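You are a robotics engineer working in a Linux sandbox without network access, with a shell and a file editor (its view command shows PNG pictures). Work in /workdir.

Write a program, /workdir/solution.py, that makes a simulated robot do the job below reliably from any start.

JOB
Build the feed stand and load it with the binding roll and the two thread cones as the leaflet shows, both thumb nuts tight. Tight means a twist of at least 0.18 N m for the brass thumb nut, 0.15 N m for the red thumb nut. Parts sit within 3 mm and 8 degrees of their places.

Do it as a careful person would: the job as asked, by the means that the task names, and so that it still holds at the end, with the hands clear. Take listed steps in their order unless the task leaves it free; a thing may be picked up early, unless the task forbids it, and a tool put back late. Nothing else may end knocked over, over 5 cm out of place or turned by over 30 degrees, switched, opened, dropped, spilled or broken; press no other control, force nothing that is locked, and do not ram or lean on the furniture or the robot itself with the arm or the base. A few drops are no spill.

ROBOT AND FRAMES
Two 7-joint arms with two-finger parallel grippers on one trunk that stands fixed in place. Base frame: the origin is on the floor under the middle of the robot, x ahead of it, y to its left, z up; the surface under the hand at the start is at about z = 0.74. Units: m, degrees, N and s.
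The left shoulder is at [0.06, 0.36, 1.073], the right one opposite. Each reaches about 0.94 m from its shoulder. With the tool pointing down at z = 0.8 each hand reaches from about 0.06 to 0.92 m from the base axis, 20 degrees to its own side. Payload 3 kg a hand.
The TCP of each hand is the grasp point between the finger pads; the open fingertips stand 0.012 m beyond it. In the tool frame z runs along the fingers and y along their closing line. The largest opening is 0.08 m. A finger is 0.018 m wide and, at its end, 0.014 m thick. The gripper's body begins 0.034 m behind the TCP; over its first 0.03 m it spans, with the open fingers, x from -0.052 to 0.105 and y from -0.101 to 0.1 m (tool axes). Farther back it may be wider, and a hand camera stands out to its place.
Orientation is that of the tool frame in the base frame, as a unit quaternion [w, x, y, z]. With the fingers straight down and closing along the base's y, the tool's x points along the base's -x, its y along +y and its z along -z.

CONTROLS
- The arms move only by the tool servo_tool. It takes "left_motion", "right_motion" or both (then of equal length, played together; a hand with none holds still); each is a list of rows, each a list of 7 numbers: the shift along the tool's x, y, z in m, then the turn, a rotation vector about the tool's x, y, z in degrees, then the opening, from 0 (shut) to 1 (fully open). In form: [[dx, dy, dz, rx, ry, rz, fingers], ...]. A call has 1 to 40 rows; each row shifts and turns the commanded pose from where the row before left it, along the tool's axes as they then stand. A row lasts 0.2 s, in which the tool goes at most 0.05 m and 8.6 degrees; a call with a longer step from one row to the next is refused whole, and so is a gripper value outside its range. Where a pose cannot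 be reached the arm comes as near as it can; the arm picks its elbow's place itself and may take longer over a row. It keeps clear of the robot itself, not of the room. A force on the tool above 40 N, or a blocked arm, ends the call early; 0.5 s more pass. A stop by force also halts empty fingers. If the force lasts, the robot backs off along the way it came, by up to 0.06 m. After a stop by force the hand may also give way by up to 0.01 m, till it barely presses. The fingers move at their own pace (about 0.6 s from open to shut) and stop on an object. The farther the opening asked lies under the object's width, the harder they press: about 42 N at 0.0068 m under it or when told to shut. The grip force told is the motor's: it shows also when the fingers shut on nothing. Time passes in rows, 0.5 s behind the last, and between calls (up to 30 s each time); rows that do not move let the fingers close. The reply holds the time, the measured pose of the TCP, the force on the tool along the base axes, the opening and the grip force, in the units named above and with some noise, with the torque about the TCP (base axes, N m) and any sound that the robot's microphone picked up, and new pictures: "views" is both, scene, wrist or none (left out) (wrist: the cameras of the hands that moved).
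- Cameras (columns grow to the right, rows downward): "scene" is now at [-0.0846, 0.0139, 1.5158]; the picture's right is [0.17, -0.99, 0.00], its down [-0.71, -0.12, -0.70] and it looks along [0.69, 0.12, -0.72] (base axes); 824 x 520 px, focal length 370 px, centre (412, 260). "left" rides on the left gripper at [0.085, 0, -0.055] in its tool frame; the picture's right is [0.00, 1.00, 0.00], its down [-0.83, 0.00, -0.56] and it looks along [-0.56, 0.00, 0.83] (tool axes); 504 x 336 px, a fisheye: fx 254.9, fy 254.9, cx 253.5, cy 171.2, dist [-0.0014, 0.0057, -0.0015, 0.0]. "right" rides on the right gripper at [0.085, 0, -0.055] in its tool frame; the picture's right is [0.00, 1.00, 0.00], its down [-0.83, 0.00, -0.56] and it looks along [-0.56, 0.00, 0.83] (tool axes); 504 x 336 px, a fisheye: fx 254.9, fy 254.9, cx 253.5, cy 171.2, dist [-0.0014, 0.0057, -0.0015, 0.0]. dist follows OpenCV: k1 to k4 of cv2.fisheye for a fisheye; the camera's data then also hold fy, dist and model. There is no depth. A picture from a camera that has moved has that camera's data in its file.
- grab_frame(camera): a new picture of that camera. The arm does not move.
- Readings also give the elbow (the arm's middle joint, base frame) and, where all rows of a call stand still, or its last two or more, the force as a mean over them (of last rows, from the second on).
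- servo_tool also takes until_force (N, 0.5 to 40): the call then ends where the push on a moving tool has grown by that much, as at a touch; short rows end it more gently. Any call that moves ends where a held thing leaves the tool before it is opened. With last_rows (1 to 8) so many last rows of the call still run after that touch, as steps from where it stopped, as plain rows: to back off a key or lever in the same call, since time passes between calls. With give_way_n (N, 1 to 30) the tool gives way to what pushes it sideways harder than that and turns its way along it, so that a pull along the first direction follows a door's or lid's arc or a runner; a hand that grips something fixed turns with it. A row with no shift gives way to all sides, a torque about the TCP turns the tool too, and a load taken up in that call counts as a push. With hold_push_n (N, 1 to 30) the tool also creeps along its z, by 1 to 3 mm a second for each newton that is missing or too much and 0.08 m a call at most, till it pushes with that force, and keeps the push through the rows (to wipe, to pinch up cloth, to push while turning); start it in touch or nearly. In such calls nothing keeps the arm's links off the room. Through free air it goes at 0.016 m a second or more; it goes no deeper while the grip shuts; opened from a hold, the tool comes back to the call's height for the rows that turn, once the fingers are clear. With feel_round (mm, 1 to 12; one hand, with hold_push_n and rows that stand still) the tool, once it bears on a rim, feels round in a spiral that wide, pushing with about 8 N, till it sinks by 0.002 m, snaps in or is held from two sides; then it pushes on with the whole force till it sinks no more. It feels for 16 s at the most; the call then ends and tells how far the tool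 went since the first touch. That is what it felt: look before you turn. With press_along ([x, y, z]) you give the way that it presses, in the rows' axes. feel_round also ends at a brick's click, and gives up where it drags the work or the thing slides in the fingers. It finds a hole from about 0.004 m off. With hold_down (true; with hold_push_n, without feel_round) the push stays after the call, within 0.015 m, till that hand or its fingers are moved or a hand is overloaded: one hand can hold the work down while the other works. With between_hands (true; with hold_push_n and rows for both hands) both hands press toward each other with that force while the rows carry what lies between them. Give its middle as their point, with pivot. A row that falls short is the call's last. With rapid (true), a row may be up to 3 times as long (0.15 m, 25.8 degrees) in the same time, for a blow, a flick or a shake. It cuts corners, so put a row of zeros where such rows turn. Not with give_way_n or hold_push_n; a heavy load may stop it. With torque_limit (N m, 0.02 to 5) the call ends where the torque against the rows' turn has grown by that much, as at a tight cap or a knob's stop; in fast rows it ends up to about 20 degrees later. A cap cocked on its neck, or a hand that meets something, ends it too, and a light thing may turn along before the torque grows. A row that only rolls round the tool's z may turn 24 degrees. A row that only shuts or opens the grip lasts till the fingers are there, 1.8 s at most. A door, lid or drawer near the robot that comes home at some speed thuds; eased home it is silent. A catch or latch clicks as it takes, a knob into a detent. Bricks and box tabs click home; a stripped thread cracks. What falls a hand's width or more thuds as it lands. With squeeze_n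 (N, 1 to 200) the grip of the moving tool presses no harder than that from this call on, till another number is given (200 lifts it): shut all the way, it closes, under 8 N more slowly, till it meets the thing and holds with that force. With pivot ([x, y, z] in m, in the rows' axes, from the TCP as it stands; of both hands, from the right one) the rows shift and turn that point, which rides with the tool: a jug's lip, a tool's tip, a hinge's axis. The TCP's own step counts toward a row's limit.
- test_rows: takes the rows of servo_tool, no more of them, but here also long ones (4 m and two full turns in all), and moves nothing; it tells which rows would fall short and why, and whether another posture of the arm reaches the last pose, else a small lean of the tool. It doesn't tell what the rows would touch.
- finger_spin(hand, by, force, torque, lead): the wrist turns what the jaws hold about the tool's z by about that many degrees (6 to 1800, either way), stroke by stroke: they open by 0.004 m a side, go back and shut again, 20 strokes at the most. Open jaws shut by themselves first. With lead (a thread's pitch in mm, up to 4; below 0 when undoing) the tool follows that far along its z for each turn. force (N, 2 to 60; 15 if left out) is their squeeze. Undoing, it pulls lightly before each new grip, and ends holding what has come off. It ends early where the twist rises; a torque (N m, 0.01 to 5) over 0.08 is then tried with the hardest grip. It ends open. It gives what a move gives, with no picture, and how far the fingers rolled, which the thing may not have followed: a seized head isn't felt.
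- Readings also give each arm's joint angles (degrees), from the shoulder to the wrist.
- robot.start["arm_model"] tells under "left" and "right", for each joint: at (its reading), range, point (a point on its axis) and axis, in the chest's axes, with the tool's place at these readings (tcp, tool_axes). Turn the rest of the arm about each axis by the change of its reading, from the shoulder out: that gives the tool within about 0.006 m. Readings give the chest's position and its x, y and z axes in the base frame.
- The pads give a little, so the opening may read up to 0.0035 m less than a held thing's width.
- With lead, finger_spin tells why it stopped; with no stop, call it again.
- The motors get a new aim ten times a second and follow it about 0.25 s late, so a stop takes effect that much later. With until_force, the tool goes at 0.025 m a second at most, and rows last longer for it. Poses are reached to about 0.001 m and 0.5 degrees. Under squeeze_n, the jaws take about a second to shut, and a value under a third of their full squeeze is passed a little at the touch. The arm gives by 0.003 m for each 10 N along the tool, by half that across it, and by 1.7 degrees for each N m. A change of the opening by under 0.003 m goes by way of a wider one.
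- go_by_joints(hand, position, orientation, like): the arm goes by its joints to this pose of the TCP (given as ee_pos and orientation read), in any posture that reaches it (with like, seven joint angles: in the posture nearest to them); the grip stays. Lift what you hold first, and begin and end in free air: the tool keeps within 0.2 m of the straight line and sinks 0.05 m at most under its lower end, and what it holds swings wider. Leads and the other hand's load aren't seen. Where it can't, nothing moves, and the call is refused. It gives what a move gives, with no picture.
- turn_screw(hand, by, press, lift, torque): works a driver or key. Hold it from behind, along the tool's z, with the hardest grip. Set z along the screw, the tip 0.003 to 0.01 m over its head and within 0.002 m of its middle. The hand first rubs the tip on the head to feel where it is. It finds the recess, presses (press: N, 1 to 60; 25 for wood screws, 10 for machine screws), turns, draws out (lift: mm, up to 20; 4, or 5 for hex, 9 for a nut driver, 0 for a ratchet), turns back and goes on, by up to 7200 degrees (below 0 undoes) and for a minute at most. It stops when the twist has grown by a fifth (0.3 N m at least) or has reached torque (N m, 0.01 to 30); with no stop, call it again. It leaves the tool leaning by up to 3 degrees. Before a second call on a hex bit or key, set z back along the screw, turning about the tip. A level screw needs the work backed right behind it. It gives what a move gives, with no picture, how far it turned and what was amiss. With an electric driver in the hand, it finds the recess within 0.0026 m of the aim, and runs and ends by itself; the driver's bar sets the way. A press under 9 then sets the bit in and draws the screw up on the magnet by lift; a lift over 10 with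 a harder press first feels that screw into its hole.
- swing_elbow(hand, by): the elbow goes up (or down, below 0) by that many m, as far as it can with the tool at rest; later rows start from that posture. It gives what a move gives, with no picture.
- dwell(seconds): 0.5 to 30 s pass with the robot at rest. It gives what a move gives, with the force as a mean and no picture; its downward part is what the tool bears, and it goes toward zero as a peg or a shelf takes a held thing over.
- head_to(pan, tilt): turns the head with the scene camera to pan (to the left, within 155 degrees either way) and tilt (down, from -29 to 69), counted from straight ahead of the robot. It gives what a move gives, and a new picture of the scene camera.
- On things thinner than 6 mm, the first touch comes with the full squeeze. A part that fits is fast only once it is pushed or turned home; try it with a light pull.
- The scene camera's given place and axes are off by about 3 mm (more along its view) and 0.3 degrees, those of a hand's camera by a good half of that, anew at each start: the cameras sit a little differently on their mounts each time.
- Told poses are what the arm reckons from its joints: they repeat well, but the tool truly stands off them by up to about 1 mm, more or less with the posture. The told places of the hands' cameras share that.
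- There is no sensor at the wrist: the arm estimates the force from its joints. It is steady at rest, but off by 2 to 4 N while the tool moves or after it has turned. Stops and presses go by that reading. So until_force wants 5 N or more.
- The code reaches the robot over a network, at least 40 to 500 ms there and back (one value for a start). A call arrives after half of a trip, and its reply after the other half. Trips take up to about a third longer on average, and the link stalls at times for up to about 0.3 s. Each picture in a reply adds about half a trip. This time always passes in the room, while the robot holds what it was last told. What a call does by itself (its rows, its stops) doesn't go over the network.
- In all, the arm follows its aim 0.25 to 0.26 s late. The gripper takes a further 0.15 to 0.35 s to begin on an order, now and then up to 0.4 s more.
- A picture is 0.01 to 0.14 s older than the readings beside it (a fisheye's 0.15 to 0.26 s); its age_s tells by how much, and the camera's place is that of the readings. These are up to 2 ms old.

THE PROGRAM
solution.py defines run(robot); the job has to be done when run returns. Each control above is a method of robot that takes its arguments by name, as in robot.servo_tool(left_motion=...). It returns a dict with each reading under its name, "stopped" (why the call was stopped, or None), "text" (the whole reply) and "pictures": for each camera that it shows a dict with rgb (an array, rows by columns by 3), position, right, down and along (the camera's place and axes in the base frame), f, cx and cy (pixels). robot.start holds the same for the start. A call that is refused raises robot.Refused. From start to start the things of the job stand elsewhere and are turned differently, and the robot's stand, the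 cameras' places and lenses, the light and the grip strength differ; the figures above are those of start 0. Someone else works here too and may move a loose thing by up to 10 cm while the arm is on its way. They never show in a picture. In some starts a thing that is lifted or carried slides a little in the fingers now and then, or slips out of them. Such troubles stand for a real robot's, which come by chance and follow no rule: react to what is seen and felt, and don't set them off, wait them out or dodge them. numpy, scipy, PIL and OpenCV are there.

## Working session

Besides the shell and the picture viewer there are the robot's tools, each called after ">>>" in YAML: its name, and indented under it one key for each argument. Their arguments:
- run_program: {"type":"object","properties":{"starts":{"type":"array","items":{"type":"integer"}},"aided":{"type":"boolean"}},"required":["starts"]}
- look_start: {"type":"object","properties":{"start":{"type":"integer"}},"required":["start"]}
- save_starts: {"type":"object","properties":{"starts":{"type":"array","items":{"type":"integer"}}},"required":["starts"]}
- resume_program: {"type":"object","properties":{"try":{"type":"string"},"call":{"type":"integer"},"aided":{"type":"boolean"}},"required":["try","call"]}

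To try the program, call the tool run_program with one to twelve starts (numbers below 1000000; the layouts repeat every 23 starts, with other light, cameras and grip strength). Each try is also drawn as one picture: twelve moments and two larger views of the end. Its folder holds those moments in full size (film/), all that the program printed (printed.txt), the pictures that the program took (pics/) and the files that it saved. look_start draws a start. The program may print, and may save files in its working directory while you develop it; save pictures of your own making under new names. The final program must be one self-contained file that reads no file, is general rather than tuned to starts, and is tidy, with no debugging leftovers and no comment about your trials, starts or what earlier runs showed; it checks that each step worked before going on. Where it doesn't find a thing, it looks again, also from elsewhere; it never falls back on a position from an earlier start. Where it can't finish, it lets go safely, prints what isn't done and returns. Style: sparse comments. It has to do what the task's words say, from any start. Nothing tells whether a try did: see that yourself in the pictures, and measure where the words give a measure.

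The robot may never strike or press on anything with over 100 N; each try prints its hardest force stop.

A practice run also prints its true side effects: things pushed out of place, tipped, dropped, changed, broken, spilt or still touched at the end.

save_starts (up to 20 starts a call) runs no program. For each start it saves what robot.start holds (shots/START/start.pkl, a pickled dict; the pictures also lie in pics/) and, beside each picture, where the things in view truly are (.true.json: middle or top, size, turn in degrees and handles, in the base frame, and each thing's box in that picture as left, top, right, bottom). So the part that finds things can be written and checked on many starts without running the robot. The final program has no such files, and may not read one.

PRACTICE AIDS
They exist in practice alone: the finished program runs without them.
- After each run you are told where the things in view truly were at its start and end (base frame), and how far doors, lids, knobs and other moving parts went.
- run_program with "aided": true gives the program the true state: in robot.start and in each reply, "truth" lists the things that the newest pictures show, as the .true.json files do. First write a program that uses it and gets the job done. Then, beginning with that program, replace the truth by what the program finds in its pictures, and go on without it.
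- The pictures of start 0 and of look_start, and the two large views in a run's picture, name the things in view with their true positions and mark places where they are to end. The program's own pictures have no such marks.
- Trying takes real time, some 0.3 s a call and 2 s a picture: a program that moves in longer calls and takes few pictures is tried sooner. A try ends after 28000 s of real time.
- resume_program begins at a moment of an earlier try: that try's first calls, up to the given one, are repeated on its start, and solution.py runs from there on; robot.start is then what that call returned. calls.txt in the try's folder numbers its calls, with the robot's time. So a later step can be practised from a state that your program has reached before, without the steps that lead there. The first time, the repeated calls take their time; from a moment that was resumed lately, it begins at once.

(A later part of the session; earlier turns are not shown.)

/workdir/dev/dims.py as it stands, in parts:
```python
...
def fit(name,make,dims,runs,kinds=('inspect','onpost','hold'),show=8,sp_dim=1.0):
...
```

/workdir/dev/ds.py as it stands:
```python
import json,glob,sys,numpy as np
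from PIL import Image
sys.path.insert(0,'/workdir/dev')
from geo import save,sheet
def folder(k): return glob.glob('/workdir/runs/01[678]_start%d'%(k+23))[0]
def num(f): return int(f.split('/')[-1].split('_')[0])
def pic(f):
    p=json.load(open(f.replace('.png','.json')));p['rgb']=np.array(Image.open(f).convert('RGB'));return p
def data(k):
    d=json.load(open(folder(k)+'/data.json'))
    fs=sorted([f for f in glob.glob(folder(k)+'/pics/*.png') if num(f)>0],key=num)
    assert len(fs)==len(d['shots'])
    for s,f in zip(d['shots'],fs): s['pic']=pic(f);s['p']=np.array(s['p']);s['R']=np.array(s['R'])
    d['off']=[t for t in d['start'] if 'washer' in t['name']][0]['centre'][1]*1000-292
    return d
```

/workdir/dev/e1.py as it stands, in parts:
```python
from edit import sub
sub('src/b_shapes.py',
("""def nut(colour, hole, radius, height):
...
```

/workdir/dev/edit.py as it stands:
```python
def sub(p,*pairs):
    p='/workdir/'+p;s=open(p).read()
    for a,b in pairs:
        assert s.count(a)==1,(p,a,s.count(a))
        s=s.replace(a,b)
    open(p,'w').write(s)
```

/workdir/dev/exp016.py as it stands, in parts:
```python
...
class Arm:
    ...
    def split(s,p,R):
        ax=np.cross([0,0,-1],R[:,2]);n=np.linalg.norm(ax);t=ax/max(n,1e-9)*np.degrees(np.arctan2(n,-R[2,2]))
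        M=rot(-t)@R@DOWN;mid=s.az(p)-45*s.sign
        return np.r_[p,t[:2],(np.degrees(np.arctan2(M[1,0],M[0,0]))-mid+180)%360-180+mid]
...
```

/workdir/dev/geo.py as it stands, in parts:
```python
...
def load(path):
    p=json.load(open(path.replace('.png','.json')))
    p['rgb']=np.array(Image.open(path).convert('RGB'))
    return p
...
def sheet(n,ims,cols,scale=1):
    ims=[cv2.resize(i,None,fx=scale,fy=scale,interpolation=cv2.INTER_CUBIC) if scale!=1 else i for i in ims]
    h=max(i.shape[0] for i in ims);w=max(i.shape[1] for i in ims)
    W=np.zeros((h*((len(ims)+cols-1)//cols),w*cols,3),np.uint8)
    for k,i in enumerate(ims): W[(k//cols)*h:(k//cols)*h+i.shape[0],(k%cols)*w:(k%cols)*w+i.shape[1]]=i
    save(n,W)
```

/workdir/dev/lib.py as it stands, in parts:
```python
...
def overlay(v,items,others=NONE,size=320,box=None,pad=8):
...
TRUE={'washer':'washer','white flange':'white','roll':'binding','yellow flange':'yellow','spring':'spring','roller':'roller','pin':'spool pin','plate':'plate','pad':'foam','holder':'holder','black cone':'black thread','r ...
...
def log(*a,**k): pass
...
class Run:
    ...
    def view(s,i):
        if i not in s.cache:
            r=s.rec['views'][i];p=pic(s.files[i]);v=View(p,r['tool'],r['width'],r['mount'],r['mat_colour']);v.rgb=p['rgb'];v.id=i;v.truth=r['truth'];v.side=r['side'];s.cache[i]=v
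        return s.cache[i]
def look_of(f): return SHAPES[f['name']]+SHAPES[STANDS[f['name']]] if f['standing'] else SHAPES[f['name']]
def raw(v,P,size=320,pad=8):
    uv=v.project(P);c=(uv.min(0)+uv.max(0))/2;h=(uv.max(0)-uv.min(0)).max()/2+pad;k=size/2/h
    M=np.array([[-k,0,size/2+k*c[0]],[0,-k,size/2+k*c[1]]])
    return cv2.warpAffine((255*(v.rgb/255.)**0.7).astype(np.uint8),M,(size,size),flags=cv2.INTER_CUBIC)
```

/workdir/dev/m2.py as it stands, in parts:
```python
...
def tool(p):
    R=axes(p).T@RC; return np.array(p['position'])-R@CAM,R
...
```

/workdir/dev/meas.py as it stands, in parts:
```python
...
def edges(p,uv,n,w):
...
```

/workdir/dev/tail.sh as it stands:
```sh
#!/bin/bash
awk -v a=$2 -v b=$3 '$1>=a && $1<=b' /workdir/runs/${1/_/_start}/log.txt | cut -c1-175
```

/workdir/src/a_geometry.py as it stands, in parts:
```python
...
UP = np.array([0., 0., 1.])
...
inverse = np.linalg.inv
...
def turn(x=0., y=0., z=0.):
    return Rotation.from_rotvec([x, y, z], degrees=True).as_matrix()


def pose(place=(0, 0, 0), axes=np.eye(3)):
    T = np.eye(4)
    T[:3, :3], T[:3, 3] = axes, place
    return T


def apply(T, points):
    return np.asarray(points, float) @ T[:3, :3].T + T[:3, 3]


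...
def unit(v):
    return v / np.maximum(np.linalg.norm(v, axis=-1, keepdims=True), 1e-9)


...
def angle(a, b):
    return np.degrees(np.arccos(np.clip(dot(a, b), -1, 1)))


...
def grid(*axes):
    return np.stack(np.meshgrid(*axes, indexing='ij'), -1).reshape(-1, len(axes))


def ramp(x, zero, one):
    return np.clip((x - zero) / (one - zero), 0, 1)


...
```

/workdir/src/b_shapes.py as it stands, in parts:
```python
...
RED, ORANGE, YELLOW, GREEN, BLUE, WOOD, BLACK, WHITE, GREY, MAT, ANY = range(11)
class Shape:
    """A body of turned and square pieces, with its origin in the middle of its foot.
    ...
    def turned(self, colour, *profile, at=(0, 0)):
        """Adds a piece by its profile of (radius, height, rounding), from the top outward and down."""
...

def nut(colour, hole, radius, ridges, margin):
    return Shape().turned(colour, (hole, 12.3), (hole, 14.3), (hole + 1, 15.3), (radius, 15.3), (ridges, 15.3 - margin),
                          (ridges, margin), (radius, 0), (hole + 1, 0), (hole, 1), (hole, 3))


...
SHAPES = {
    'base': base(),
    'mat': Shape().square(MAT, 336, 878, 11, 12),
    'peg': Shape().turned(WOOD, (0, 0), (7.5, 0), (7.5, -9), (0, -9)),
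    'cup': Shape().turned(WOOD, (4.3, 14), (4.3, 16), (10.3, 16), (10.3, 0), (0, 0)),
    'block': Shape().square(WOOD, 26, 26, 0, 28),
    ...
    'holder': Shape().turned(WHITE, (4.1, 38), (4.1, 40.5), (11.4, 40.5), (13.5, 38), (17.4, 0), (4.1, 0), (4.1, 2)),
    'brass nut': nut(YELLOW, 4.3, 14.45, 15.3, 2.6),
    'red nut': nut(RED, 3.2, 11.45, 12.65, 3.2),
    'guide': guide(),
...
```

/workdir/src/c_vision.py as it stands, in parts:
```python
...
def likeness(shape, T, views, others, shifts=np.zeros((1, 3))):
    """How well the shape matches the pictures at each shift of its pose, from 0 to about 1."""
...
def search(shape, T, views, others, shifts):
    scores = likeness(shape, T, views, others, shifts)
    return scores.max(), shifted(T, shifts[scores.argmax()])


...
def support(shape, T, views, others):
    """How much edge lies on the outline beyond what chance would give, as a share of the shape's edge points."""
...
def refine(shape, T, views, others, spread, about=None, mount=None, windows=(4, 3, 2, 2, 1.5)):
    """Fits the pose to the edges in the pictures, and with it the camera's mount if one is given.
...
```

```bash
cd /workdir/dev; cat > t52.py <<'E'
from lib import *
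ims=[]
for n,c in (('024_2',421),('024_13',421),('024_15',500),('024_15',495)):
    r=Run(n)
    for f in r.fits:
        if f['call']==c and f['kind'] in ('hold','inspect'):
            v=r.view(f['views'][-1]);sh=look_of(f);box=apply(f['T'],sh.edges[:,:3])
            ims+=[raw(v,box,330,14),overlay(v,[(sh,f['T'])],f['others'],330,box,14),overlay(v,[(sh,f.get('slid',f['before']))],f['others'],330,box,14)]
sheet('show',ims,3)
E
python t52.py; ./tail.sh 024_15 514 535 | grep -v "host base"
```

```text
 514  1205   hold firm [0.1, 0.0, 0.1] [0.0, 0.0, -0.0] slid [2.8, 0.0, -1.8] [0.1, 18.8, -0.0] [-0.02, 0.05] SLID 
 514  1205   host mast [0.3, -0.3, -0.0] [0.1, 0.1, 0.0] share 0.65 at [739.7, -11.2, 764.2] t0.4
 514  1205 TROUBLE the red nut would not go to its place
 516  1210   hold firm [-0.1, 0.1, -0.0] [-0.0, -0.1, -0.0] slid [-2.7, 0.0, 2.0] [-0.0, -1.9, 0.0] [0.0, 0.01]  
 518  1213   touch left 7.9 F [-0.9, -0.2, -2.9] z 775.9 stop
 521  1217   inspect red nut [6.2, -4.7, -0.9] [-0.0, 0.0, -0.0] score 0.85 share 0.14 
 523  1221 PLAN red nut red nut right cost 1.0 pitch 0 from [681.0, -175.0, 752.0] 
 524  1223   inspect red nut [0.0, 0.0, -0.0] [0.0, 0.0, -0.0] score 0.91 share 0.16 
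 525  1226   inspect red nut [0.1, -0.3, 0.8] [0.1, 0.0, -0.0] score 0.91 share 0.14 
 528  1232   grip w 25.1 (25.0) F [-1.6, 0.4, 2.7] 20.5
 530  1239   hold firm [-0.1, 0.1, -0.3] [0.0, -0.1, 0.0] slid [-4.6, -0.1, 2.3] [0.1, -1.7, 0.0] [0.03, 0.06]  
 530  1239   host mast [-0.2, 0.1, -0.0] [-0.0, -0.1, -0.1] share 0.72 at [739.8, -11.1, 764.5] t0.4
 532  1243   touch left 1.1 F [1.3, 0.0, 2.5] z 958.8 
 535  1248     stroke 11 w 25.4 F [0.3, 2.2, 4.1] M [0.17, 0.53, 0.03] z 957.8 11.1
```

View /workdir/pics/show.png

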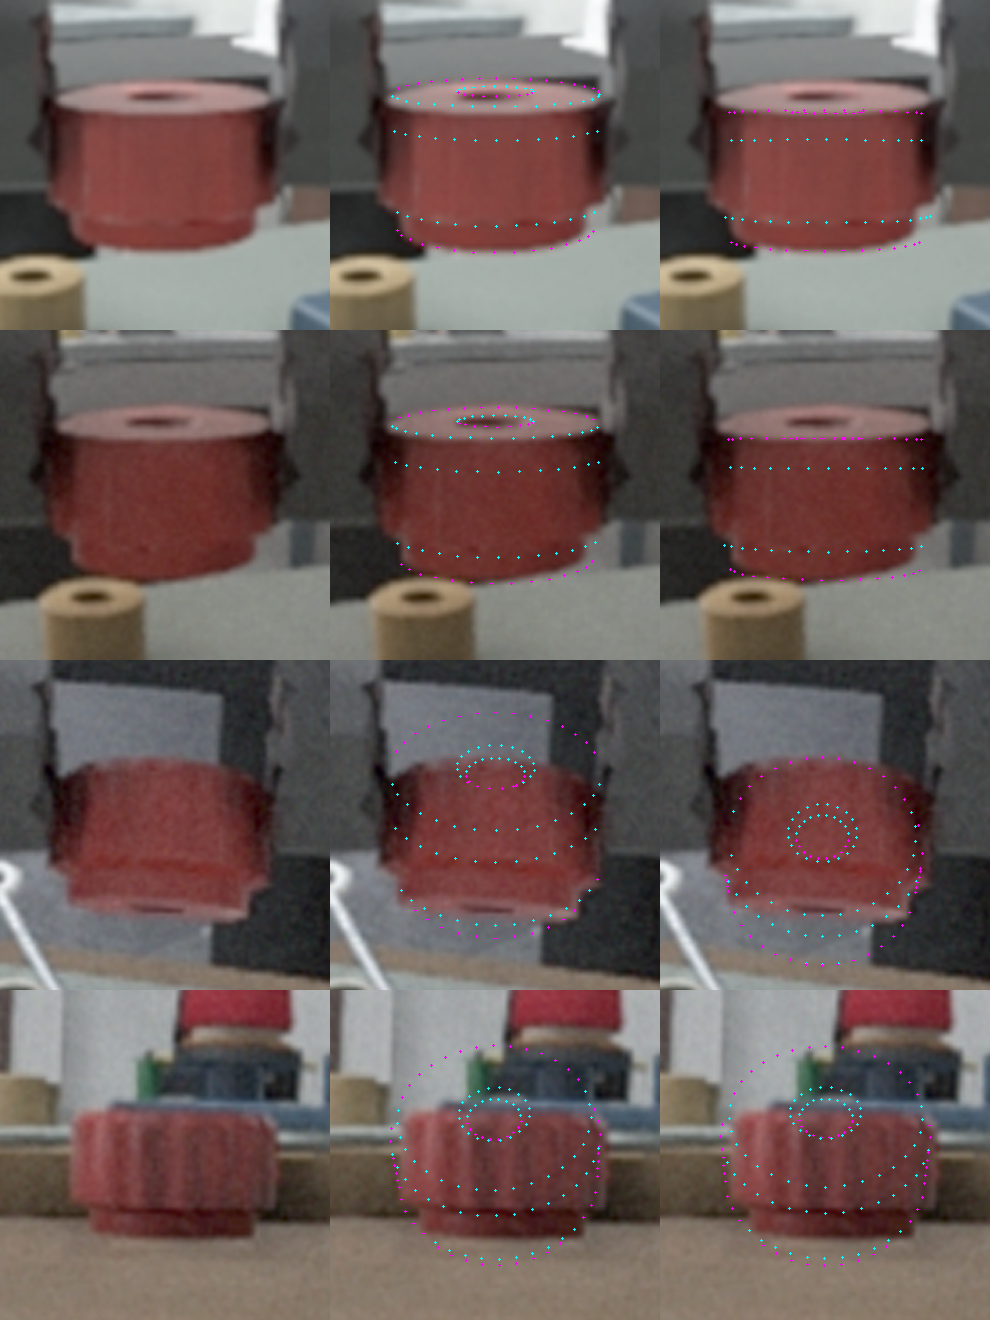

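```bash
cd /workdir/dev; cat dims.py | head -60; ./tail.sh 024_4 395 440 | grep -v "host base" | head -40; grep -h "slipped" ../runs/02[0-9]_*/log.txt ../runs/019_*/log.txt 2>/dev/null | cut -c1-80 | awk '{print $5,$6}' | sort | uniq -c
```

```text
from bundle import *
SEAT={'roller':12,'washer':12,'white flange':16,'roll':19,'yellow flange':44,'spring':61,'pin':12,'plate':30,'pad':33,'holder':41}
def groups_of(name,runs,kinds=('inspect','onpost','hold')):
    G=[]
    for n in runs:
        r=Run(n);baseZ=[f for f in r.fits if f['name']=='base'][0]['T'][2,3];last=None
        for f in r.fits:
            if f['name']=='base': baseZ=f['T'][2,3]
            if f['name']!=name or f['kind'] not in kinds+('inspect',): continue
            T=f['T'].copy()
            if f['kind']=='inspect':
                if tilt(T)>3 or len(f['views'])<2 or f['score']<0.4: last=None;continue
                lv=min([740,752]+[761]*(STANDS.get(name)=='peg'),key=lambda l:abs(l-T[2,3]))-752+baseZ
                last=lv-T[2,3];T[2,3]=lv
            elif f['kind']=='onpost':
                if name not in SEAT or abs(T[2,3]-baseZ-SEAT[name])>5: continue
                T[2,3]=baseZ+SEAT[name]
            elif f['kind']=='hold':
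                if last is None or f['scores'][0]<0.3: continue
                T=raised(f['before'],last);last=None
            if f['kind'] not in kinds: continue
            vs=[r.view(i) for i in f['views']]
            m=vs[0].mount.copy()
            for v in vs: v.mount=m
            G.append(dict(T=T,views=vs,others=f['others'],kind=f['kind']))
    return G
def fit(name,make,dims,runs,kinds=('inspect','onpost','hold'),show=8,sp_dim=1.0):
    G=groups_of(name,runs,kinds);print(name,len(G))
    d=bundle(make,dims,G,[1,1,0.15,0.3,0.3,1],[1e-3]*6,[0.1]*3+[0.03]*3,sp_dim=sp_dim)
    sh=make(**d);ims=[]
    for k in kinds:
        g=[g for g in G if g['kind']==k]
        print('  ',k,'likeness old',np.round([likeness(SHAPES[name],x['T'],x['views'],x['others'])[0] for x in g],2),'new',np.round([likeness(sh,x['T'],x['views'],x['others'])[0] for x in g],2))
        print('      free dz',np.round([refine(sh,x['T'],x['views'],x['others'],[0.5,0.5,2,.8,.8,2])[0][2,3]-x['T'][2,3] for x in g],1))
        ims+=[overlay(x['views'][-1],[(sh,x['T'])],x['others'],260) for x in g[:2]]
    return ims
if __name__=='__main__':
    R=['022_5','022_6','022_1','022_16'];ims=[]
    ims+=fit('holder',lambda h,t,u,b,top:Shape().turned(WHITE,(h,top-2),(h,top),(t,top),(u,top-2.5),(b,0),(h,0),(h,2)),dict(h=4.4,t=12,u=14,b=17,top=40),R)
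    ims+=fit('roller',lambda h,r,b,t,q,top:Shape().turned(GREEN,(h,top-2),(h,top),(r,top,q),(r,top-t,q),(b,top-t),(b,t),(r,t,q),(r,0,q),(h,0)),dict(h=3.4,r=11,b=8,t=2,q=.6,top=30),R,sp_dim=0.4)
    ims+=fit('pad',lambda h,r,t,q:ring(ORANGE,h,r,t,q),dict(h=4.4,r=25.3,t=8,q=1.2),R)
    ims+=fit('washer',lambda h,r,t,q:ring(RED,h,r,t,q),dict(h=4.4,r=25,t=4,q=.8),R)
    ims+=fit('plate',lambda h,f,i,r,t:Shape().turned(BLACK,(h,1),(h,f),(i,f),(i,t),(r,t,.5),(r,0,.8),(h,0)),dict(h=4.4,f=3,i=28,r=30,t=8),R)
    for n,c,hub,flat,top in (('white flange',WHITE,19,17,15),('yellow flange',YELLOW,15,14,17)):
        ims+=fit(n,lambda h,hub,flat,b,top,r,t:Shape().turned(c,(h,top-2),(h,top),(flat,top),(hub,top-b),(hub,t),(r,t,.6),(r,0,.6),(h,0)),dict(h=4.4,hub=hub,flat=flat,b=hub-flat,top=top,r=60,t=3),R)
    sheet('dims',ims,6)
 395   895   hold firm [0.6, 0.1, 0.1] [0.0, 0.3, -0.0] slid [0.7, 0.2, 0.3] [-0.1, 0.4, 0.0] [0.17, 0.17]  TRUE-est [0.3, -0.9, -0.8] tilt 1
 395   895   host pin [-0.1, 0.1, -0.0] [-0.0, -0.0, -0.0] share 0.70 at [676.6, -9.7, 764.2] t0.5
 397   897   AIM red cone true miss [1.18, -0.54] tool [-1.17, -0.54] believed [0.55, -1.19] tilt 1
 398   900   entry left 1.1 F [0.8, 0.7, 0.5] z 922.6 
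 400   904   down left 1.8 F [-0.8, -1.8, 4.2] z 873.6 
 403   908   onpost red cone [0.0, -0.5, 0.7] t0.9 score 0.91 share 0.50 TRUE-est [0.5, 0.1, -0.8] tilt 0
 403   908 PLAN mast mast right cost 1.0 pitch 9 from [845.0, -287.0, 752.0] 
 404   912   inspect mast [-0.9, -1.4, 0.1] [-0.8, 0.2, -0.1] score 0.70 share 0.12 
 405   915   inspect mast [-0.4, 0.1, 0.1] [0.3, 0.1, -0.8] score 0.77 share 0.14 
 408   920   grip w 11.7 (12.0) F [-1.1, -0.2, 0.5] 36.9
 409   921 TROUBLE the mast slipped out of the fingers
 414   935   onpost mast [-0.5, -0.5, 37.4] t0.4 score 0.25 share 0.38 
 414   935 found mast 0.65 [845.2, -287.2, 752.8] t0 False
 414   935 PLAN mast mast right cost 1.0 pitch 9 from [845.0, -287.0, 753.0] 
 415   939   inspect mast [-0.3, 0.4, -0.1] [0.1, 0.1, -0.6] score 0.55 share 0.14 
 416   943   inspect mast [-0.0, -0.4, 0.0] [-0.1, -0.1, 0.2] score 0.69 share 0.18 
 419   949   grip w 11.7 (12.0) F [-3.0, -2.3, 0.0] 36.7
 420   950 TROUBLE the mast slipped out of the fingers
 425   964   onpost mast [0.3, 0.4, 36.3] t0.2 score 0.25 share 0.28 
 425   964 found mast 0.68 [844.6, -288.4, 753.0] t0 False
 425   964 PLAN mast mast right cost 1.0 pitch 9 from [845.0, -288.0, 753.0] 
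 426   968   inspect mast [-0.4, 0.6, -0.0] [0.1, 0.1, -0.2] score 0.53 share 0.13 
 427   972   inspect mast [-0.3, -0.4, -0.3] [-0.2, 0.2, 0.3] score 0.67 share 0.19 
 430   978   grip w 11.7 (12.0) F [-1.2, -0.1, -1.5] 36.9
 432   982 STOPPED stopped in row 10 (right hand): the held thing left the tool; the commanded pose is now the measured one [771.6, -55.9, 1015.6]
 432   982 SOUND ['heard: thud']
 432   982 TROUBLE the mast slipped out of the fingers
 437   994   onpost mast [-0.3, 0.0, 28.0] t0.3 score 0.22 share 0.20 
 437   994 found mast 0.58 [547.9, 67.8, 758.0] t89 False
 437   994 PLAN mast mast right cost 19.7 pitch 77 from [548.0, 68.0, 758.0] to [620.0, -98.0, 758.0]
 438  1027   inspect mast [5.2, 2.2, -1.8] [0.8, 0.6, 0.8] score 0.47 share 0.07 
 439  1032   inspect mast [4.4, -2.5, -2.7] [0.5, -0.0, -0.0] score 0.43 share 0.04 
 439  1032 PLAN mast none
 439  1032 TROUBLE there is no way to take the mast
      1 black cone
      3 mast slipped
      1 pad slipped
      1 roll slipped
      2 washer slipped
      4 white flange
```

```bash
cd /workdir/dev; cat > t53.py <<'E'
from lib import *
ims=[]
for name in ('brass nut','red nut'):
  L=[]
  for s in (0,2,3,7,12,13,15,18,21):
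    r=Run('024_%d'%s)
    for f in r.fits:
        if f['name']==name and f['kind'] in ('hold','inspect'):
            v=r.view(f['views'][-1]);L.append((angle(unit(v.eye-f['T'][:3,3]),f['T'][:3,2]),np.linalg.norm(v.eye-f['T'][:3,3]),v,f))
  L=[l for l in L if l[1]<125];L.sort(key=lambda l:-l[0])
  for a,d,v,f in L[:4]:
    sh=look_of(f);box=apply(f['T'],sh.edges[:,:3]);print(name,round(a),round(d),f['kind'])
    ims+=[raw(v,box,280,10)]
sheet('show',ims,4)
E
python t53.py | head
```

```text
brass nut 66 109 hold
brass nut 54 122 inspect
brass nut 51 110 hold
brass nut 51 107 hold
red nut 83 112 hold
red nut 82 111 hold
red nut 74 107 hold
red nut 73 107 hold
```

View /workdir/pics/show.png

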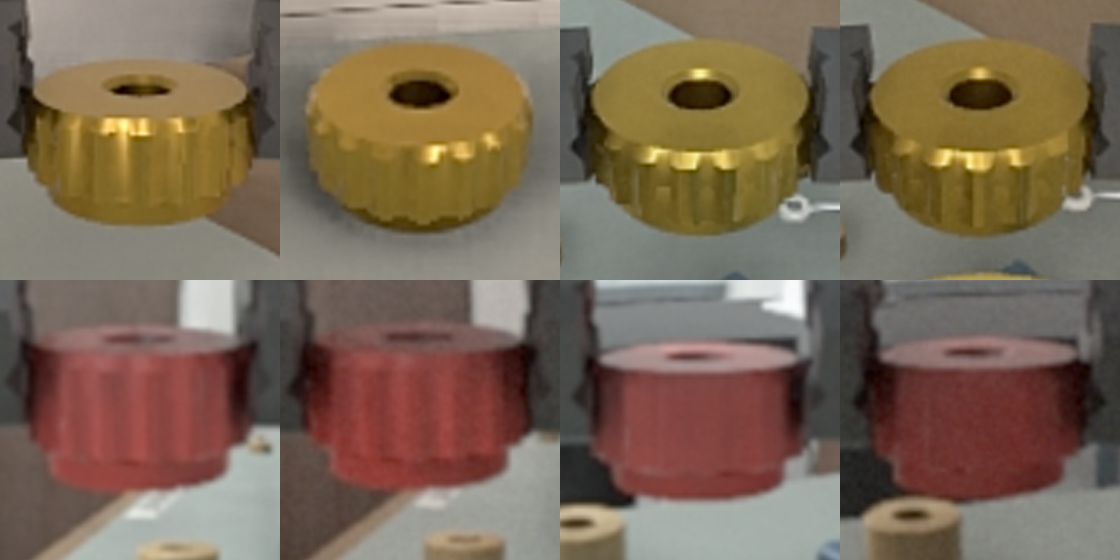

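```bash
cd /workdir/dev; sed -i "s/if last is None or f\['scores'\]\[0\]<0.3: continue/if last is None: continue/" dims.py; cat > t54.py <<'E'
from dims import *
R=['024_%d'%s for s in (0,2,3,7,12,13,18,21)];ims=[]
for n,c,d in (('brass nut',YELLOW,dict(h=4.3,f=14.3,r=15.3,ch=1,k=3.3,q=12.8,top=15.3)),('red nut',RED,dict(h=3.2,f=11.4,r=12.5,ch=1,k=3.3,q=10,top=15.3))):
    ims+=fit(n,lambda h,f,r,ch,k,q,top:Shape().turned(c,(h,top-3),(h,top-1),(h+1,top),(f,top),(r,top-ch),(r,k),(q,k),(q,0),(h,0),(h,2)),d,R,kinds=('inspect','hold'),sp_dim=0.7)
sheet('show',ims,4)
E
OMP_NUM_THREADS=1 python t54.py 2>&1 | cut -c1-260 | head -40
```

```text
brass nut 20
  median miss 0.307 share 0.76 {'h': 4.3, 'f': 14.59, 'r': 14.41, 'ch': 0.2, 'k': 0.5, 'q': 14.02, 'top': 14.8}
   inspect likeness old [0.87 0.91 0.9  0.91 0.88 0.9  0.97 0.86 0.93 0.9 ] new [0.9  0.91 0.9  0.9  0.84 0.89 0.93 0.88 0.87 0.9 ]
      free dz [-0.1  0.  -0.   0.4  0.2  0.3  0.1  0.1  0.1  0.1]
   hold likeness old [0.4  0.75 0.75 0.81 0.76 0.75 0.78 0.7  0.7  0.75] new [0.53 0.88 0.87 0.91 0.75 0.88 0.88 0.8  0.86 0.85]
      free dz [ 0.  -0.1 -0.1  0.3  0.2  0.   0.1 -0.2 -0.1 -0. ]
red nut 22
  median miss 0.317 share 0.62 {'h': 3.16, 'f': 11.52, 'r': 12.67, 'ch': 1.98, 'k': 3.9, 'q': 10.33, 'top': 15.44}
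   inspect likeness old [0.91 0.84 0.9  0.92 0.82 0.93 0.92 0.83 0.9  0.9  0.95] new [0.92 0.85 0.9  0.91 0.83 0.94 0.91 0.87 0.91 0.92 0.92]
      free dz [-0.1  0.2  0.3  0.1 -0.1  0.  -0.3 -0.1  0.2  0.2  0.1]
   hold likeness old [0.51 0.44 0.76 0.72 0.74 0.48 0.6  0.6  0.45 0.54 0.43] new [0.58 0.58 0.73 0.78 0.77 0.59 0.65 0.64 0.55 0.62 0.54]
      free dz [ 0.2  0.7  0.2 -0.1 -0.  -0.   0.1 -0.1  0.1  0.2  0. ]
```

View /workdir/pics/show.png

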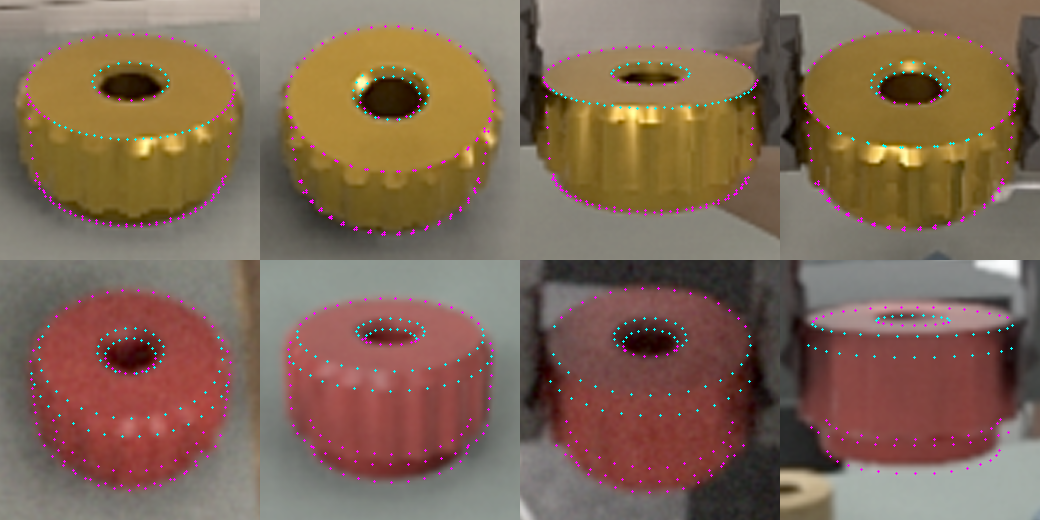

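```bash
cd /workdir/dev; python - <<'E'
from edit import sub
sub('src/b_shapes.py',
("""def nut(colour, hole, radius, ridges, margin):
    return Shape().turned(colour, (hole, 12.3), (hole, 14.3), (hole + 1, 15.3), (radius, 15.3), (ridges, 15.3 - margin),
                          (ridges, margin), (radius, 0), (hole + 1, 0), (hole, 1), (hole, 3))
""","""def nut(colour, hole, flat, ridges, collar):
    return Shape().turned(colour, (hole, 12.3), (hole, 14.3), (hole + 1, 15.3), (flat, 15.3), (ridges, 13.7), (ridges, 3.8),
                          (collar, 3.8), (collar, 0), (hole, 0), (hole, 2))
"""),
("nut(YELLOW, 4.3, 14.45, 15.3, 2.6)","nut(YELLOW, 4.3, 14.45, 15.55, 13.1)"),("nut(RED, 3.2, 11.45, 12.65, 3.2)","nut(RED, 3.2, 11.5, 12.65, 10.3)"))
E
cat > t55.py <<'E'
from lib import *
import multiprocessing as mp
def one(s):
    r=Run('024_%d'%s);out=[]
    for f in r.fits:
        if f['kind']!='hold': continue
        v=r.view(f['views'][-1]);views=[v];shape=SHAPES[f['name']];others=f['others'];tool=v.tool;hold=inverse(tool)@f['before']
        firm,_=refine(shape,f['before'],views,others,[0.6,0.3,0.6,0.3,0.7,0.3],tool,windows=(3,2,1.5,1.5))
        shifts,fits=grid(np.arange(-6.,7),[0],np.arange(-6.,14))@tool[:3,:3].T,[]
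        for a in (0,-3,3,-6,6,-10,10,-15,15,-21,21,-28,28):
            _,T=search(shape,tool@pose(axes=turn(y=a))@hold,views,others,shifts)
            T,_=refine(shape,T,views,others,[1.5,0.4,2,0.5,3,0.5],tool,windows=(4,3,2,1.5))
            fits.append((support(shape,T,views,others),likeness(shape,T,views,others)[0],T))
        tr=None;L=[t for t in v.truth or [] if TRUE.get(f['name'],'?') in t['name']]
        mid=lambda T:apply(T,UP*shape.height/2)
        if L: tr=min((1000*np.array(t['centre']) for t in L),key=lambda c:np.linalg.norm(c-mid(firm)))
        out.append(dict(s=s,call=f['call'],name=f['name'],firm=(support(shape,firm,views,others),likeness(shape,firm,views,others)[0],firm),fits=fits,tr=tr,tool=tool))
    return out
if __name__=='__main__':
    with mp.Pool(2) as p: R=sum(p.map(one,(0,2,3,4,7,12,13,15,18,21)),[])
    pickle.dump(R,open('/tmp/holds.pkl','wb'))
E
time OMP_NUM_THREADS=1 python t55.py; cat > t56.py <<'E'
from lib import *
R=pickle.load(open('/tmp/holds.pkl','rb'));print(len(R))
for h in R:
    sh=SHAPES[h['name']];mid=lambda T:apply(T,UP*sh.height/2);f=h['firm']
    b=max(h['fits'],key=lambda x:x[0]+0.5*x[1]);mv=np.linalg.norm(apply(b[2],sh.edges[:,:3])-apply(f[2],sh.edges[:,:3]),axis=1).max()
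    e=[np.linalg.norm(mid(T)-h['tr']) if h['tr'] is not None else -1 for T in (f[2],b[2])]
    if (mv>1.5 and b[0]+0.5*b[1]-f[0]-0.5*f[1]>0.035) or e[0]>2.5: print(h['s'],h['call'],h['name'],'sup %.2f->%.2f lik %.2f->%.2f moved %.1f rot %.0f true err %.1f->%.1f'%(f[0],b[0],f[1],b[1],mv,angle(f[2][:3,2],b[2][:3,2]),*e))
E
python t56.py | head -60
```

```text
227
0 133 brass nut sup 0.06->0.07 lik 0.48->0.68 moved 6.8 rot 5 true err -1.0->-1.0
0 228 pin sup 0.44->0.50 lik 0.55->0.58 moved 5.6 rot 3 true err 0.2->3.3
0 244 pin sup 0.19->0.32 lik 0.49->0.56 moved 5.5 rot 6 true err 0.5->2.2
0 324 holder sup 0.01->0.01 lik 0.37->0.48 moved 9.3 rot 10 true err 1.1->4.5
0 356 mast sup 0.13->0.20 lik 0.71->0.80 moved 7.1 rot 2 true err -1.0->-1.0
0 414 guide sup 0.04->0.09 lik 0.57->0.65 moved 4.1 rot 1 true err -1.0->-1.0
2 34 roller sup 0.08->0.02 lik 0.49->0.70 moved 10.4 rot 25 true err 0.6->1.8
2 237 pin sup 0.36->0.40 lik 0.51->0.57 moved 11.4 rot 6 true err 0.4->7.6
2 253 pin sup 0.51->0.56 lik 0.59->0.64 moved 8.0 rot 4 true err 0.7->5.2
2 421 red nut sup 0.04->0.09 lik 0.65->0.76 moved 8.5 rot 10 true err -1.0->-1.0
3 238 pin sup 0.39->0.46 lik 0.56->0.59 moved 8.1 rot 5 true err 1.0->4.2
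3 255 pin sup 0.52->0.62 lik 0.61->0.64 moved 7.2 rot 5 true err 0.8->5.5
3 416 guide sup 0.05->0.09 lik 0.56->0.63 moved 3.3 rot 2 true err -1.0->-1.0
4 34 roller sup 0.04->0.01 lik 0.47->0.66 moved 12.7 rot 27 true err 0.8->3.6
4 128 spring sup 0.16->0.18 lik 0.87->0.91 moved 2.6 rot 6 true err 1.0->0.4
4 252 pin sup 0.53->0.58 lik 0.60->0.61 moved 4.3 rot 2 true err 1.0->3.0
4 334 holder sup -0.05->0.02 lik 0.22->0.27 moved 20.5 rot 27 true err 1.5->8.5
4 380 black cone sup 0.07->0.14 lik 0.68->0.86 moved 9.0 rot 1 true err 5.8->2.9
7 34 roller sup 0.06->0.03 lik 0.43->0.70 moved 13.2 rot 28 true err 0.7->3.8
7 236 pin sup 0.36->0.41 lik 0.53->0.55 moved 5.6 rot 3 true err 0.7->4.3
7 252 pin sup 0.39->0.54 lik 0.52->0.54 moved 1.6 rot 1 true err 1.1->2.1
7 331 holder sup 0.01->0.03 lik 0.35->0.45 moved 9.7 rot 2 true err 0.8->9.5
7 422 guide sup 0.05->0.09 lik 0.58->0.63 moved 3.5 rot 0 true err -1.0->-1.0
12 34 roller sup 0.07->0.02 lik 0.48->0.68 moved 8.5 rot 22 true err 0.7->0.9
12 214 pin sup 0.36->0.43 lik 0.52->0.56 moved 8.4 rot 8 true err 0.8->3.2
12 231 pin sup 0.30->0.43 lik 0.55->0.60 moved 4.1 rot 4 true err 1.1->1.3
12 307 holder sup 0.06->0.11 lik 0.46->0.58 moved 17.1 rot 24 true err 0.7->6.3
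12 323 mast sup 0.15->0.19 lik 0.66->0.72 moved 5.3 rot 2 true err -1.0->-1.0
12 397 guide sup 0.05->0.09 lik 0.54->0.63 moved 3.9 rot 1 true err -1.0->-1.0
13 34 roller sup 0.04->-0.01 lik 0.47->0.67 moved 12.0 rot 26 true err 0.8->4.0
13 115 spring sup 0.11->0.16 lik 0.77->0.83 moved 6.6 rot 7 true err 0.2->5.1
13 224 pin sup 0.16->0.33 lik 0.38->0.44 moved 6.8 rot 3 true err 0.8->5.4
13 241 pin sup 0.55->0.63 lik 0.61->0.62 moved 6.5 rot 3 true err 0.5->4.2
13 334 holder sup -0.01->0.04 lik 0.52->0.59 moved 11.0 rot 11 true err 0.6->5.6
13 406 guide sup 0.05->0.08 lik 0.59->0.61 moved 3.4 rot 0 true err -1.0->-1.0
13 421 red nut sup 0.01->0.06 lik 0.65->0.75 moved 7.8 rot 10 true err -1.0->-1.0
15 120 spring sup 0.11->0.15 lik 0.80->0.89 moved 13.0 rot 29 true err 0.6->8.0
15 229 pin sup 0.34->0.47 lik 0.50->0.53 moved 6.5 rot 3 true err 0.9->5.1
15 352 mast sup 0.16->0.20 lik 0.64->0.76 moved 5.8 rot 2 true err -1.0->-1.0
15 365 holder sup -0.06->-0.00 lik 0.25->0.34 moved 15.4 rot 22 true err 1.5->5.8
15 500 red nut sup -0.02->0.01 lik 0.38->0.66 moved 7.9 rot 31 true err -1.0->-1.0
15 503 red nut sup 0.01->0.05 lik 0.53->0.61 moved 10.1 rot 19 true err -1.0->-1.0
15 514 red nut sup 0.01->0.03 lik 0.54->0.64 moved 9.4 rot 20 true err -1.0->-1.0
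15 516 red nut sup -0.01->0.01 lik 0.59->0.67 moved 12.0 rot 26 true err -1.0->-1.0
18 34 roller sup 0.05->-0.01 lik 0.46->0.69 moved 11.4 rot 27 true err 0.6->2.9
18 100 roll sup 0.01->0.30 lik 0.52->0.85 moved 3.1 rot 0 true err 3.6->0.9
18 138 spring sup 0.14->0.19 lik 0.89->0.89 moved 5.6 rot 3 true err 0.5->5.4
18 236 pin sup 0.38->0.45 lik 0.52->0.55 moved 6.5 rot 3 true err 0.6->4.9
18 359 mast sup 0.18->0.23 lik 0.74->0.75 moved 7.2 rot 2 true err -1.0->-1.0
18 391 holder sup -0.06->-0.01 lik 0.17->0.52 moved 16.4 rot 27 true err 7.8->4.2
18 403 holder sup 0.04->0.05 lik 0.50->0.55 moved 9.8 rot 5 true err 1.0->8.5
18 463 guide sup 0.05->0.09 lik 0.50->0.62 moved 4.6 rot 4 true err -1.0->-1.0
21 34 roller sup 0.06->0.03 lik 0.47->0.67 moved 11.3 rot 26 true err 1.0->3.6
21 234 pin sup 0.46->0.53 lik 0.53->0.56 moved 4.4 rot 3 true err 0.9->2.9
21 251 pin sup 0.58->0.69 lik 0.65->0.65 moved 5.6 rot 3 true err 0.9->3.2
21 369 mast sup 0.19->0.23 lik 0.77->0.80 moved 2.3 rot 1 true err -1.0->-1.0
21 382 holder sup 0.07->0.05 lik 0.39->0.51 moved 4.6 rot 9 true err 0.5->1.2
21 446 guide sup 0.05->0.09 lik 0.55->0.63 moved 3.4 rot 1 true err -1.0->-1.0
real	1m1.483s
user	1m42.924s
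sys	0m1.702s
```

```bash
cd /workdir/runs; for s in 0 2 3 4 7 12 13 15 18 21; do grep -h "onpost .* cone" 024_start$s/log.txt | awk '$0!~/score 0.[12]/' | cut -c14-130 | sed "s/^/$s /"; done | head -24; grep -h "onpost" 024_start*/log.txt | grep -v "score 0.[0123]" | python3 -c "
import sys,re,collections,numpy as np
D=collections.defaultdict(list)
for l in sys.stdin:
    m=re.search(r'onpost (.*?) \[(.*?)\] t(\S+)',l);v=[float(x) for x in m[2].split(',')];D[m[1]].append(v+[float(m[3])])
for k,v in D.items():
    v=np.array(v);print('%-14s n%d maxxy %.1f z %.1f..%.1f tilt %.1f'%(k,len(v),np.hypot(v[:,0],v[:,1]).max(),v[:,2].min(),v[:,2].max(),v[:,3].max()))
"; ./../dev/tail.sh 024_0 330 345 | grep -v "host base"| head -12;  ./../dev/tail.sh 024_4 376 390| grep -v "host base"
```

```text
0 onpost black cone [1.1, 0.5, -1.0] t0.5 score 0.77 share 0.47 TRUE-est [0.3, 1.1, 1.3] tilt 0
0 onpost red cone [0.1, -0.6, 0.7] t0.4 score 0.89 share 0.47 TRUE-est [-0.8, 0.5, -0.5] tilt 0
2 onpost black cone [0.8, -0.2, -0.1] t1.2 score 0.78 share 0.54 TRUE-est [-0.3, 0.0, -0.4] tilt 0
2 onpost red cone [-0.3, 0.2, -0.3] t0.5 score 0.93 share 0.48 TRUE-est [-0.9, 0.7, 0.8] tilt 0
3 onpost black cone [0.5, 1.2, -0.9] t0.9 score 0.87 share 0.60 TRUE-est [0.8, 0.6, 1.5] tilt 0
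3 onpost red cone [0.4, -0.7, 0.9] t1.1 score 0.90 share 0.58 TRUE-est [0.5, -0.5, 0.2] tilt 0
4 onpost black cone [0.8, -0.3, 1.7] t0.6 score 0.83 share 0.55 TRUE-est [-2.6, 0.3, -1.4] tilt 0
4 onpost red cone [0.0, -0.5, 0.7] t0.9 score 0.91 share 0.50 TRUE-est [0.5, 0.1, -0.8] tilt 0
7 onpost black cone [0.8, 0.4, 0.2] t1.3 score 0.81 share 0.57 TRUE-est [-0.2, 0.5, -0.6] tilt 0
7 onpost red cone [0.3, -0.6, -0.3] t1.2 score 0.92 share 0.59 TRUE-est [-0.3, 0.8, 0.5] tilt 0
12 onpost black cone [0.9, 0.2, -0.8] t1.0 score 0.78 share 0.54 TRUE-est [-0.4, -0.7, 1.9] tilt 0
12 onpost red cone [0.2, -0.3, 1.8] t0.5 score 0.90 share 0.43 TRUE-est [-0.0, -0.1, 0.1] tilt 0
13 onpost black cone [0.3, -0.3, -1.9] t0.1 score 0.83 share 0.47 TRUE-est [-0.8, 0.0, 0.6] tilt 0
13 onpost red cone [1.1, -0.4, -0.2] t0.2 score 0.89 share 0.59 TRUE-est [-1.3, 0.8, 0.6] tilt 0
15 onpost black cone [0.9, 0.1, -0.1] t1.2 score 0.81 share 0.62 TRUE-est [0.1, 0.2, 0.0] tilt 0
15 onpost red cone [-0.1, -0.3, 1.6] t0.6 score 0.78 share 0.40 TRUE-est [-0.0, -0.4, -0.9] tilt 0
18 onpost black cone [-0.1, -0.4, -3.1] t1.0 score 0.81 share 0.55 TRUE-est [-1.6, -0.4, 2.7] tilt 0
18 onpost red cone [-1.9, 0.5, -0.2] t1.3 score 0.92 share 0.53 TRUE-est [-0.1, 0.1, 0.1] tilt 0
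21 onpost black cone [0.1, 0.1, 0.7] t0.7 score 0.78 share 0.46 TRUE-est [1.2, -0.2, -0.7] tilt 0
21 onpost red cone [0.0, -0.1, 1.9] t0.5 score 0.89 share 0.49 TRUE-est [-0.1, -0.2, -1.0] tilt 0
roller         n10 maxxy 0.4 z -0.7..0.3 tilt 0.4
washer         n10 maxxy 0.5 z -0.8..0.5 tilt 0.2
white flange   n10 maxxy 0.6 z -0.9..0.4 tilt 0.2
roll           n10 maxxy 1.1 z -0.1..0.7 tilt 0.3
yellow flange  n10 maxxy 0.6 z -1.1..0.3 tilt 0.3
spring         n10 maxxy 0.6 z -1.9..1.9 tilt 0.2
brass nut      n57 maxxy 0.4 z -0.2..5.2 tilt 0.4
pin            n20 maxxy 0.7 z -1.7..0.8 tilt 0.6
plate          n20 maxxy 1.1 z -2.7..1.9 tilt 1.3
pad            n20 maxxy 0.8 z 0.0..2.6 tilt 1.3
holder         n22 maxxy 1.1 z -1.5..63.1 tilt 1.4
black cone     n10 maxxy 1.3 z -3.1..1.7 tilt 1.3
red cone       n10 maxxy 2.0 z -0.3..1.9 tilt 1.3
mast           n9 maxxy 1.1 z -1.2..1.0 tilt 0.6
guide          n9 maxxy 0.4 z 0.0..3.1 tilt 0.5
red nut        n56 maxxy 0.8 z -1.4..5.7 tilt 0.6
 332   709   onpost holder [0.4, 0.0, 0.1] t0.4 score 0.70 share 0.44 TRUE-est [0.3, 0.4, -0.2] tilt 0
 332   709 PLAN holder holder right cost 6.0 pitch 45 from [843.0, -391.0, 756.0] 
 333   716   inspect holder [-1.2, 1.0, 0.9] [0.4, -0.4, 1.7] score 0.70 share 0.13 TRUE-est [-0.1, 0.2, 0.2] tilt 96
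 334   719   inspect holder [-0.6, -0.1, 0.3] [0.2, -0.2, 0.6] score 0.49 share 0.03 TRUE-est [0.3, 0.3, -0.0] tilt 96
 337   724   grip w 30.4 (29.0) F [0.4, -0.6, -0.1] 20.5
 339   731   hold firm [0.3, -0.0, -0.0] [-0.0, 0.1, -0.0] slid [-6.3, -0.1, 4.1] [-0.0, -1.1, -0.0] [0.04, 0.04]  TRUE-est [0.1, -0.1, 0.6] tilt 1
 339   731   host pin [0.0, 0.0, 0.0] [0.0, 0.0, 0.0] share 0.00 at [676.2, -60.4, 763.8] t0.3
 341   733   AIM holder true miss [0.17, -0.02] tool [0.07, -0.14] believed [0.52, -0.07] tilt 1
 342   736   entry left 0.4 F [-0.1, 0.8, -0.4] z 867.0 
 344   739   down left 0.9 F [0.9, 2.1, 2.1] z 818.2 
 378   856   grip w 36.4 (37.0) F [1.0, 0.1, 0.4] 19.8
 380   864   hold firm [2.0, -0.7, 0.4] [0.2, 1.1, -0.0] slid [-0.6, 0.3, 6.9] [-0.3, 1.4, 0.0] [0.07, 0.14]  TRUE-est [-1.3, -0.8, -5.6] tilt 1
 380   864   host pin [0.0, 0.0, 0.0] [0.0, 0.0, 0.0] share 0.00 at [676.1, 88.4, 763.8] t0.8
 382   866   AIM black cone true miss [-1.74, 1.29] tool [-1.73, -1.31] believed [0.16, 1.27] tilt 2
 383   869   entry left 1.2 F [0.2, -0.4, 1.6] z 921.4 
 385   873   down left 14.5 F [0.7, 0.6, 0.6] z 886.1 stop
 388   878   onpost black cone [0.8, -0.3, 1.7] t0.6 score 0.83 share 0.55 TRUE-est [-2.6, 0.3, -1.4] tilt 0
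 388   878 PLAN red cone red cone right cost 0.0 pitch 0 from [761.0, -359.0, 742.0] 
 389   882   inspect red cone [0.3, -0.1, -0.4] [-0.1, 0.2, -0.0] score 0.85 share 0.18 TRUE-est [-0.1, -0.4, -1.6] tilt 0
 390   885   inspect red cone [-0.1, 0.1, -0.3] [-0.1, 0.2, -0.0] score 0.87 share 0.18 TRUE-est [-0.2, -0.6, -1.3] tilt 0
```

```bash
cd /workdir/runs; for s in 0 2 3 7 12 13 15 18 21; do grep -h " twist " 024_start$s/log.txt | cut -c1-100 | sed "s/^/$s /"; done | head -48
```

```text
0  209   469 twist [0.08, 0.48, 0.2, 0.28, 0.02] [-0.54 -0.35 -0.15]
0  218   484 twist [-0.05, 0.22, 0.06, 0.2, 0.09] [-0.46 -0.31 -0.05]
0  504  1086 twist [0.27, 0.32, 0.27, 0.38, 0.18] [-0.06 -0.01 -0.07]
0  513  1102 twist [0.1, 0.01, 0.04, 0.11, 0.2] [0.04 0.01 0.11]
2  216   516 twist [-0.07, 0.17, -0.11, 0.22, -0.09] [ 0.14 -0.22  0.11]
2  225   532 twist [-0.16, -0.07, -0.17, 0.0, 0.02] [ 0.24 -0.35  0.18]
2  512  1155 twist [0.19, 0.14, 0.14, 0.05, 0.29] [0.12 0.09 0.2 ]
2  521  1171 twist [0.48, 0.29, 0.35, 0.22, 0.25] [-0.06  0.02  0.15]
3  218   505 twist [-0.37, -0.36, -0.05, -0.03, 0.33] [-0.15 -0.06  0.6 ]
3  227   520 twist [-0.31, -0.52, -0.02, -0.21, 0.15] [-0.07  0.07  0.59]
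3  532  1166 twist [-0.19, -0.21, -0.16, 0.01, 0.06] [-0.02  0.03  0.66]
3  541  1180 twist [-0.38, -0.15, -0.12, 0.14, 0.1] [-0.05 -0.25  0.54]
3  550  1195 twist [-0.46, -0.17, -0.23, -0.02, 0.02] [-0.06 -0.29  0.55]
3  559  1209 twist [-0.5, -0.03, -0.21, 0.11, 0.08] [-0.06 -0.17  0.5 ]
3  585  1268 twist [-0.34, 0.05, -0.06, 0.17, 0.04] [ 0.03 -0.19  0.42]
3  594  1283 twist [-0.35, -0.01, -0.18, 0.16, 0.05] [-0.09 -0.31  0.48]
7  216   575 twist [-0.15, 0.41, 0.09, 0.26, 0.07] [-0.35  0.27  0.02]
7  225   592 twist [-0.08, 0.14, -0.05, 0.12, 0.29] [-0.59  0.31  0.09]
7  502  1286 twist [0.35, 0.45, 0.11, 0.4, 0.08] [-0.22  0.08 -0.04]
7  511  1304 twist [0.04, 0.38, 0.21, 0.46, 0.09] [-0.12 -0.01 -0.1 ]
12  195   482 twist [-0.11, -0.06, 0.04, 0.29, 0.05] [ 0.14 -0.45  0.43]
12  204   498 twist [-0.28, -0.01, 0.04, 0.13, 0.03] [ 0.17 -0.01  0.26]
12  482  1129 twist [0.06, 0.16, 0.1, -0.01, 0.24] [ 0.01 -0.11 -0.07]
12  491  1146 twist [0.35, 0.27, 0.36, 0.16, 0.34] [-0.34  0.1  -0.17]
13  205   476 twist [0.35, 0.05, 0.16, -0.13, 0.28] [-0.02  0.16 -0.1 ]
13  214   490 twist [0.45, -0.1, 0.36, -0.19, 0.38] [ 0.19  0.17 -0.18]
13  507  1120 twist [0.1, 0.35, 0.36, 0.11, 0.45] [0.12 0.   0.05]
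13  516  1135 twist [0.25, 0.03, 0.26, -0.04, 0.3] [0.22 0.   0.09]
15  210   493 twist [0.22, 0.0, 0.18, -0.2, 0.02] [ 0.14 -0.15 -0.22]
15  219   508 twist [0.52, 0.22, 0.25, -0.08, 0.17] [ 0.27  0.08 -0.34]
15  594  1379 twist [0.13, 0.27, 0.04, 0.23, 0.19] [0.11 0.04 0.09]
15  603  1394 twist [0.4, 0.4, 0.35, 0.46, 0.32] [ 0.1  -0.03 -0.11]
18  217   576 twist [-0.01, 0.33, -0.02, 0.34, 0.04] [ 0.38  0.09 -0.06]
18  226   593 twist [-0.03, 0.09, -0.02, 0.29, 0.02] [0.2  0.38 0.06]
18  564  1441 twist [0.36, 0.34, 0.24, 0.33, 0.17] [ 0.01  0.19 -0.11]
18  573  1457 twist [0.25, 0.4, 0.15, 0.38, 0.26] [-0.05  0.17 -0.13]
21  215   522 twist [0.19, 0.18, 0.02, 0.31, -0.06] [ 0.04  0.21 -0.25]
21  224   539 twist [0.22, 0.27, 0.06, 0.22, -0.18] [-0.12 -0.07 -0.22]
21  536  1266 twist [0.06, 0.22, 0.35, 0.17, 0.28] [ 0.   -0.02  0.06]
21  545  1282 twist [0.38, 0.07, 0.32, 0.14, 0.43] [-0.05  0.09  0.04]
```

```bash
cd /workdir/dev; cat > t57.py <<'E'
from lib import *
r=Run('024_4');ids=[i for i in r.rec['views'] if 433<=i<=437];print(ids)
vs=[r.view(i) for i in ids];ims=[]
for v in vs[:3]:
    logs=np.log(cv2.GaussianBlur(v.rgb.astype(np.float32),(0,0),0.8)+8)-v.mat_colour
    red,blue,light=logs[...,0]-logs[...,1],logs[...,2]-logs[...,1],logs.max(2)
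    st=ramp(np.hypot(red-0.045,blue-0.11),0.1,0.05)
    ims+=[v.rgb[::-1,::-1].astype(np.uint8),np.dstack([255*st[::-1,::-1]]*3).astype(np.uint8)]
sheet('show',ims,2)
E
python t57.py
```

```text
[435, 436, 437]
```

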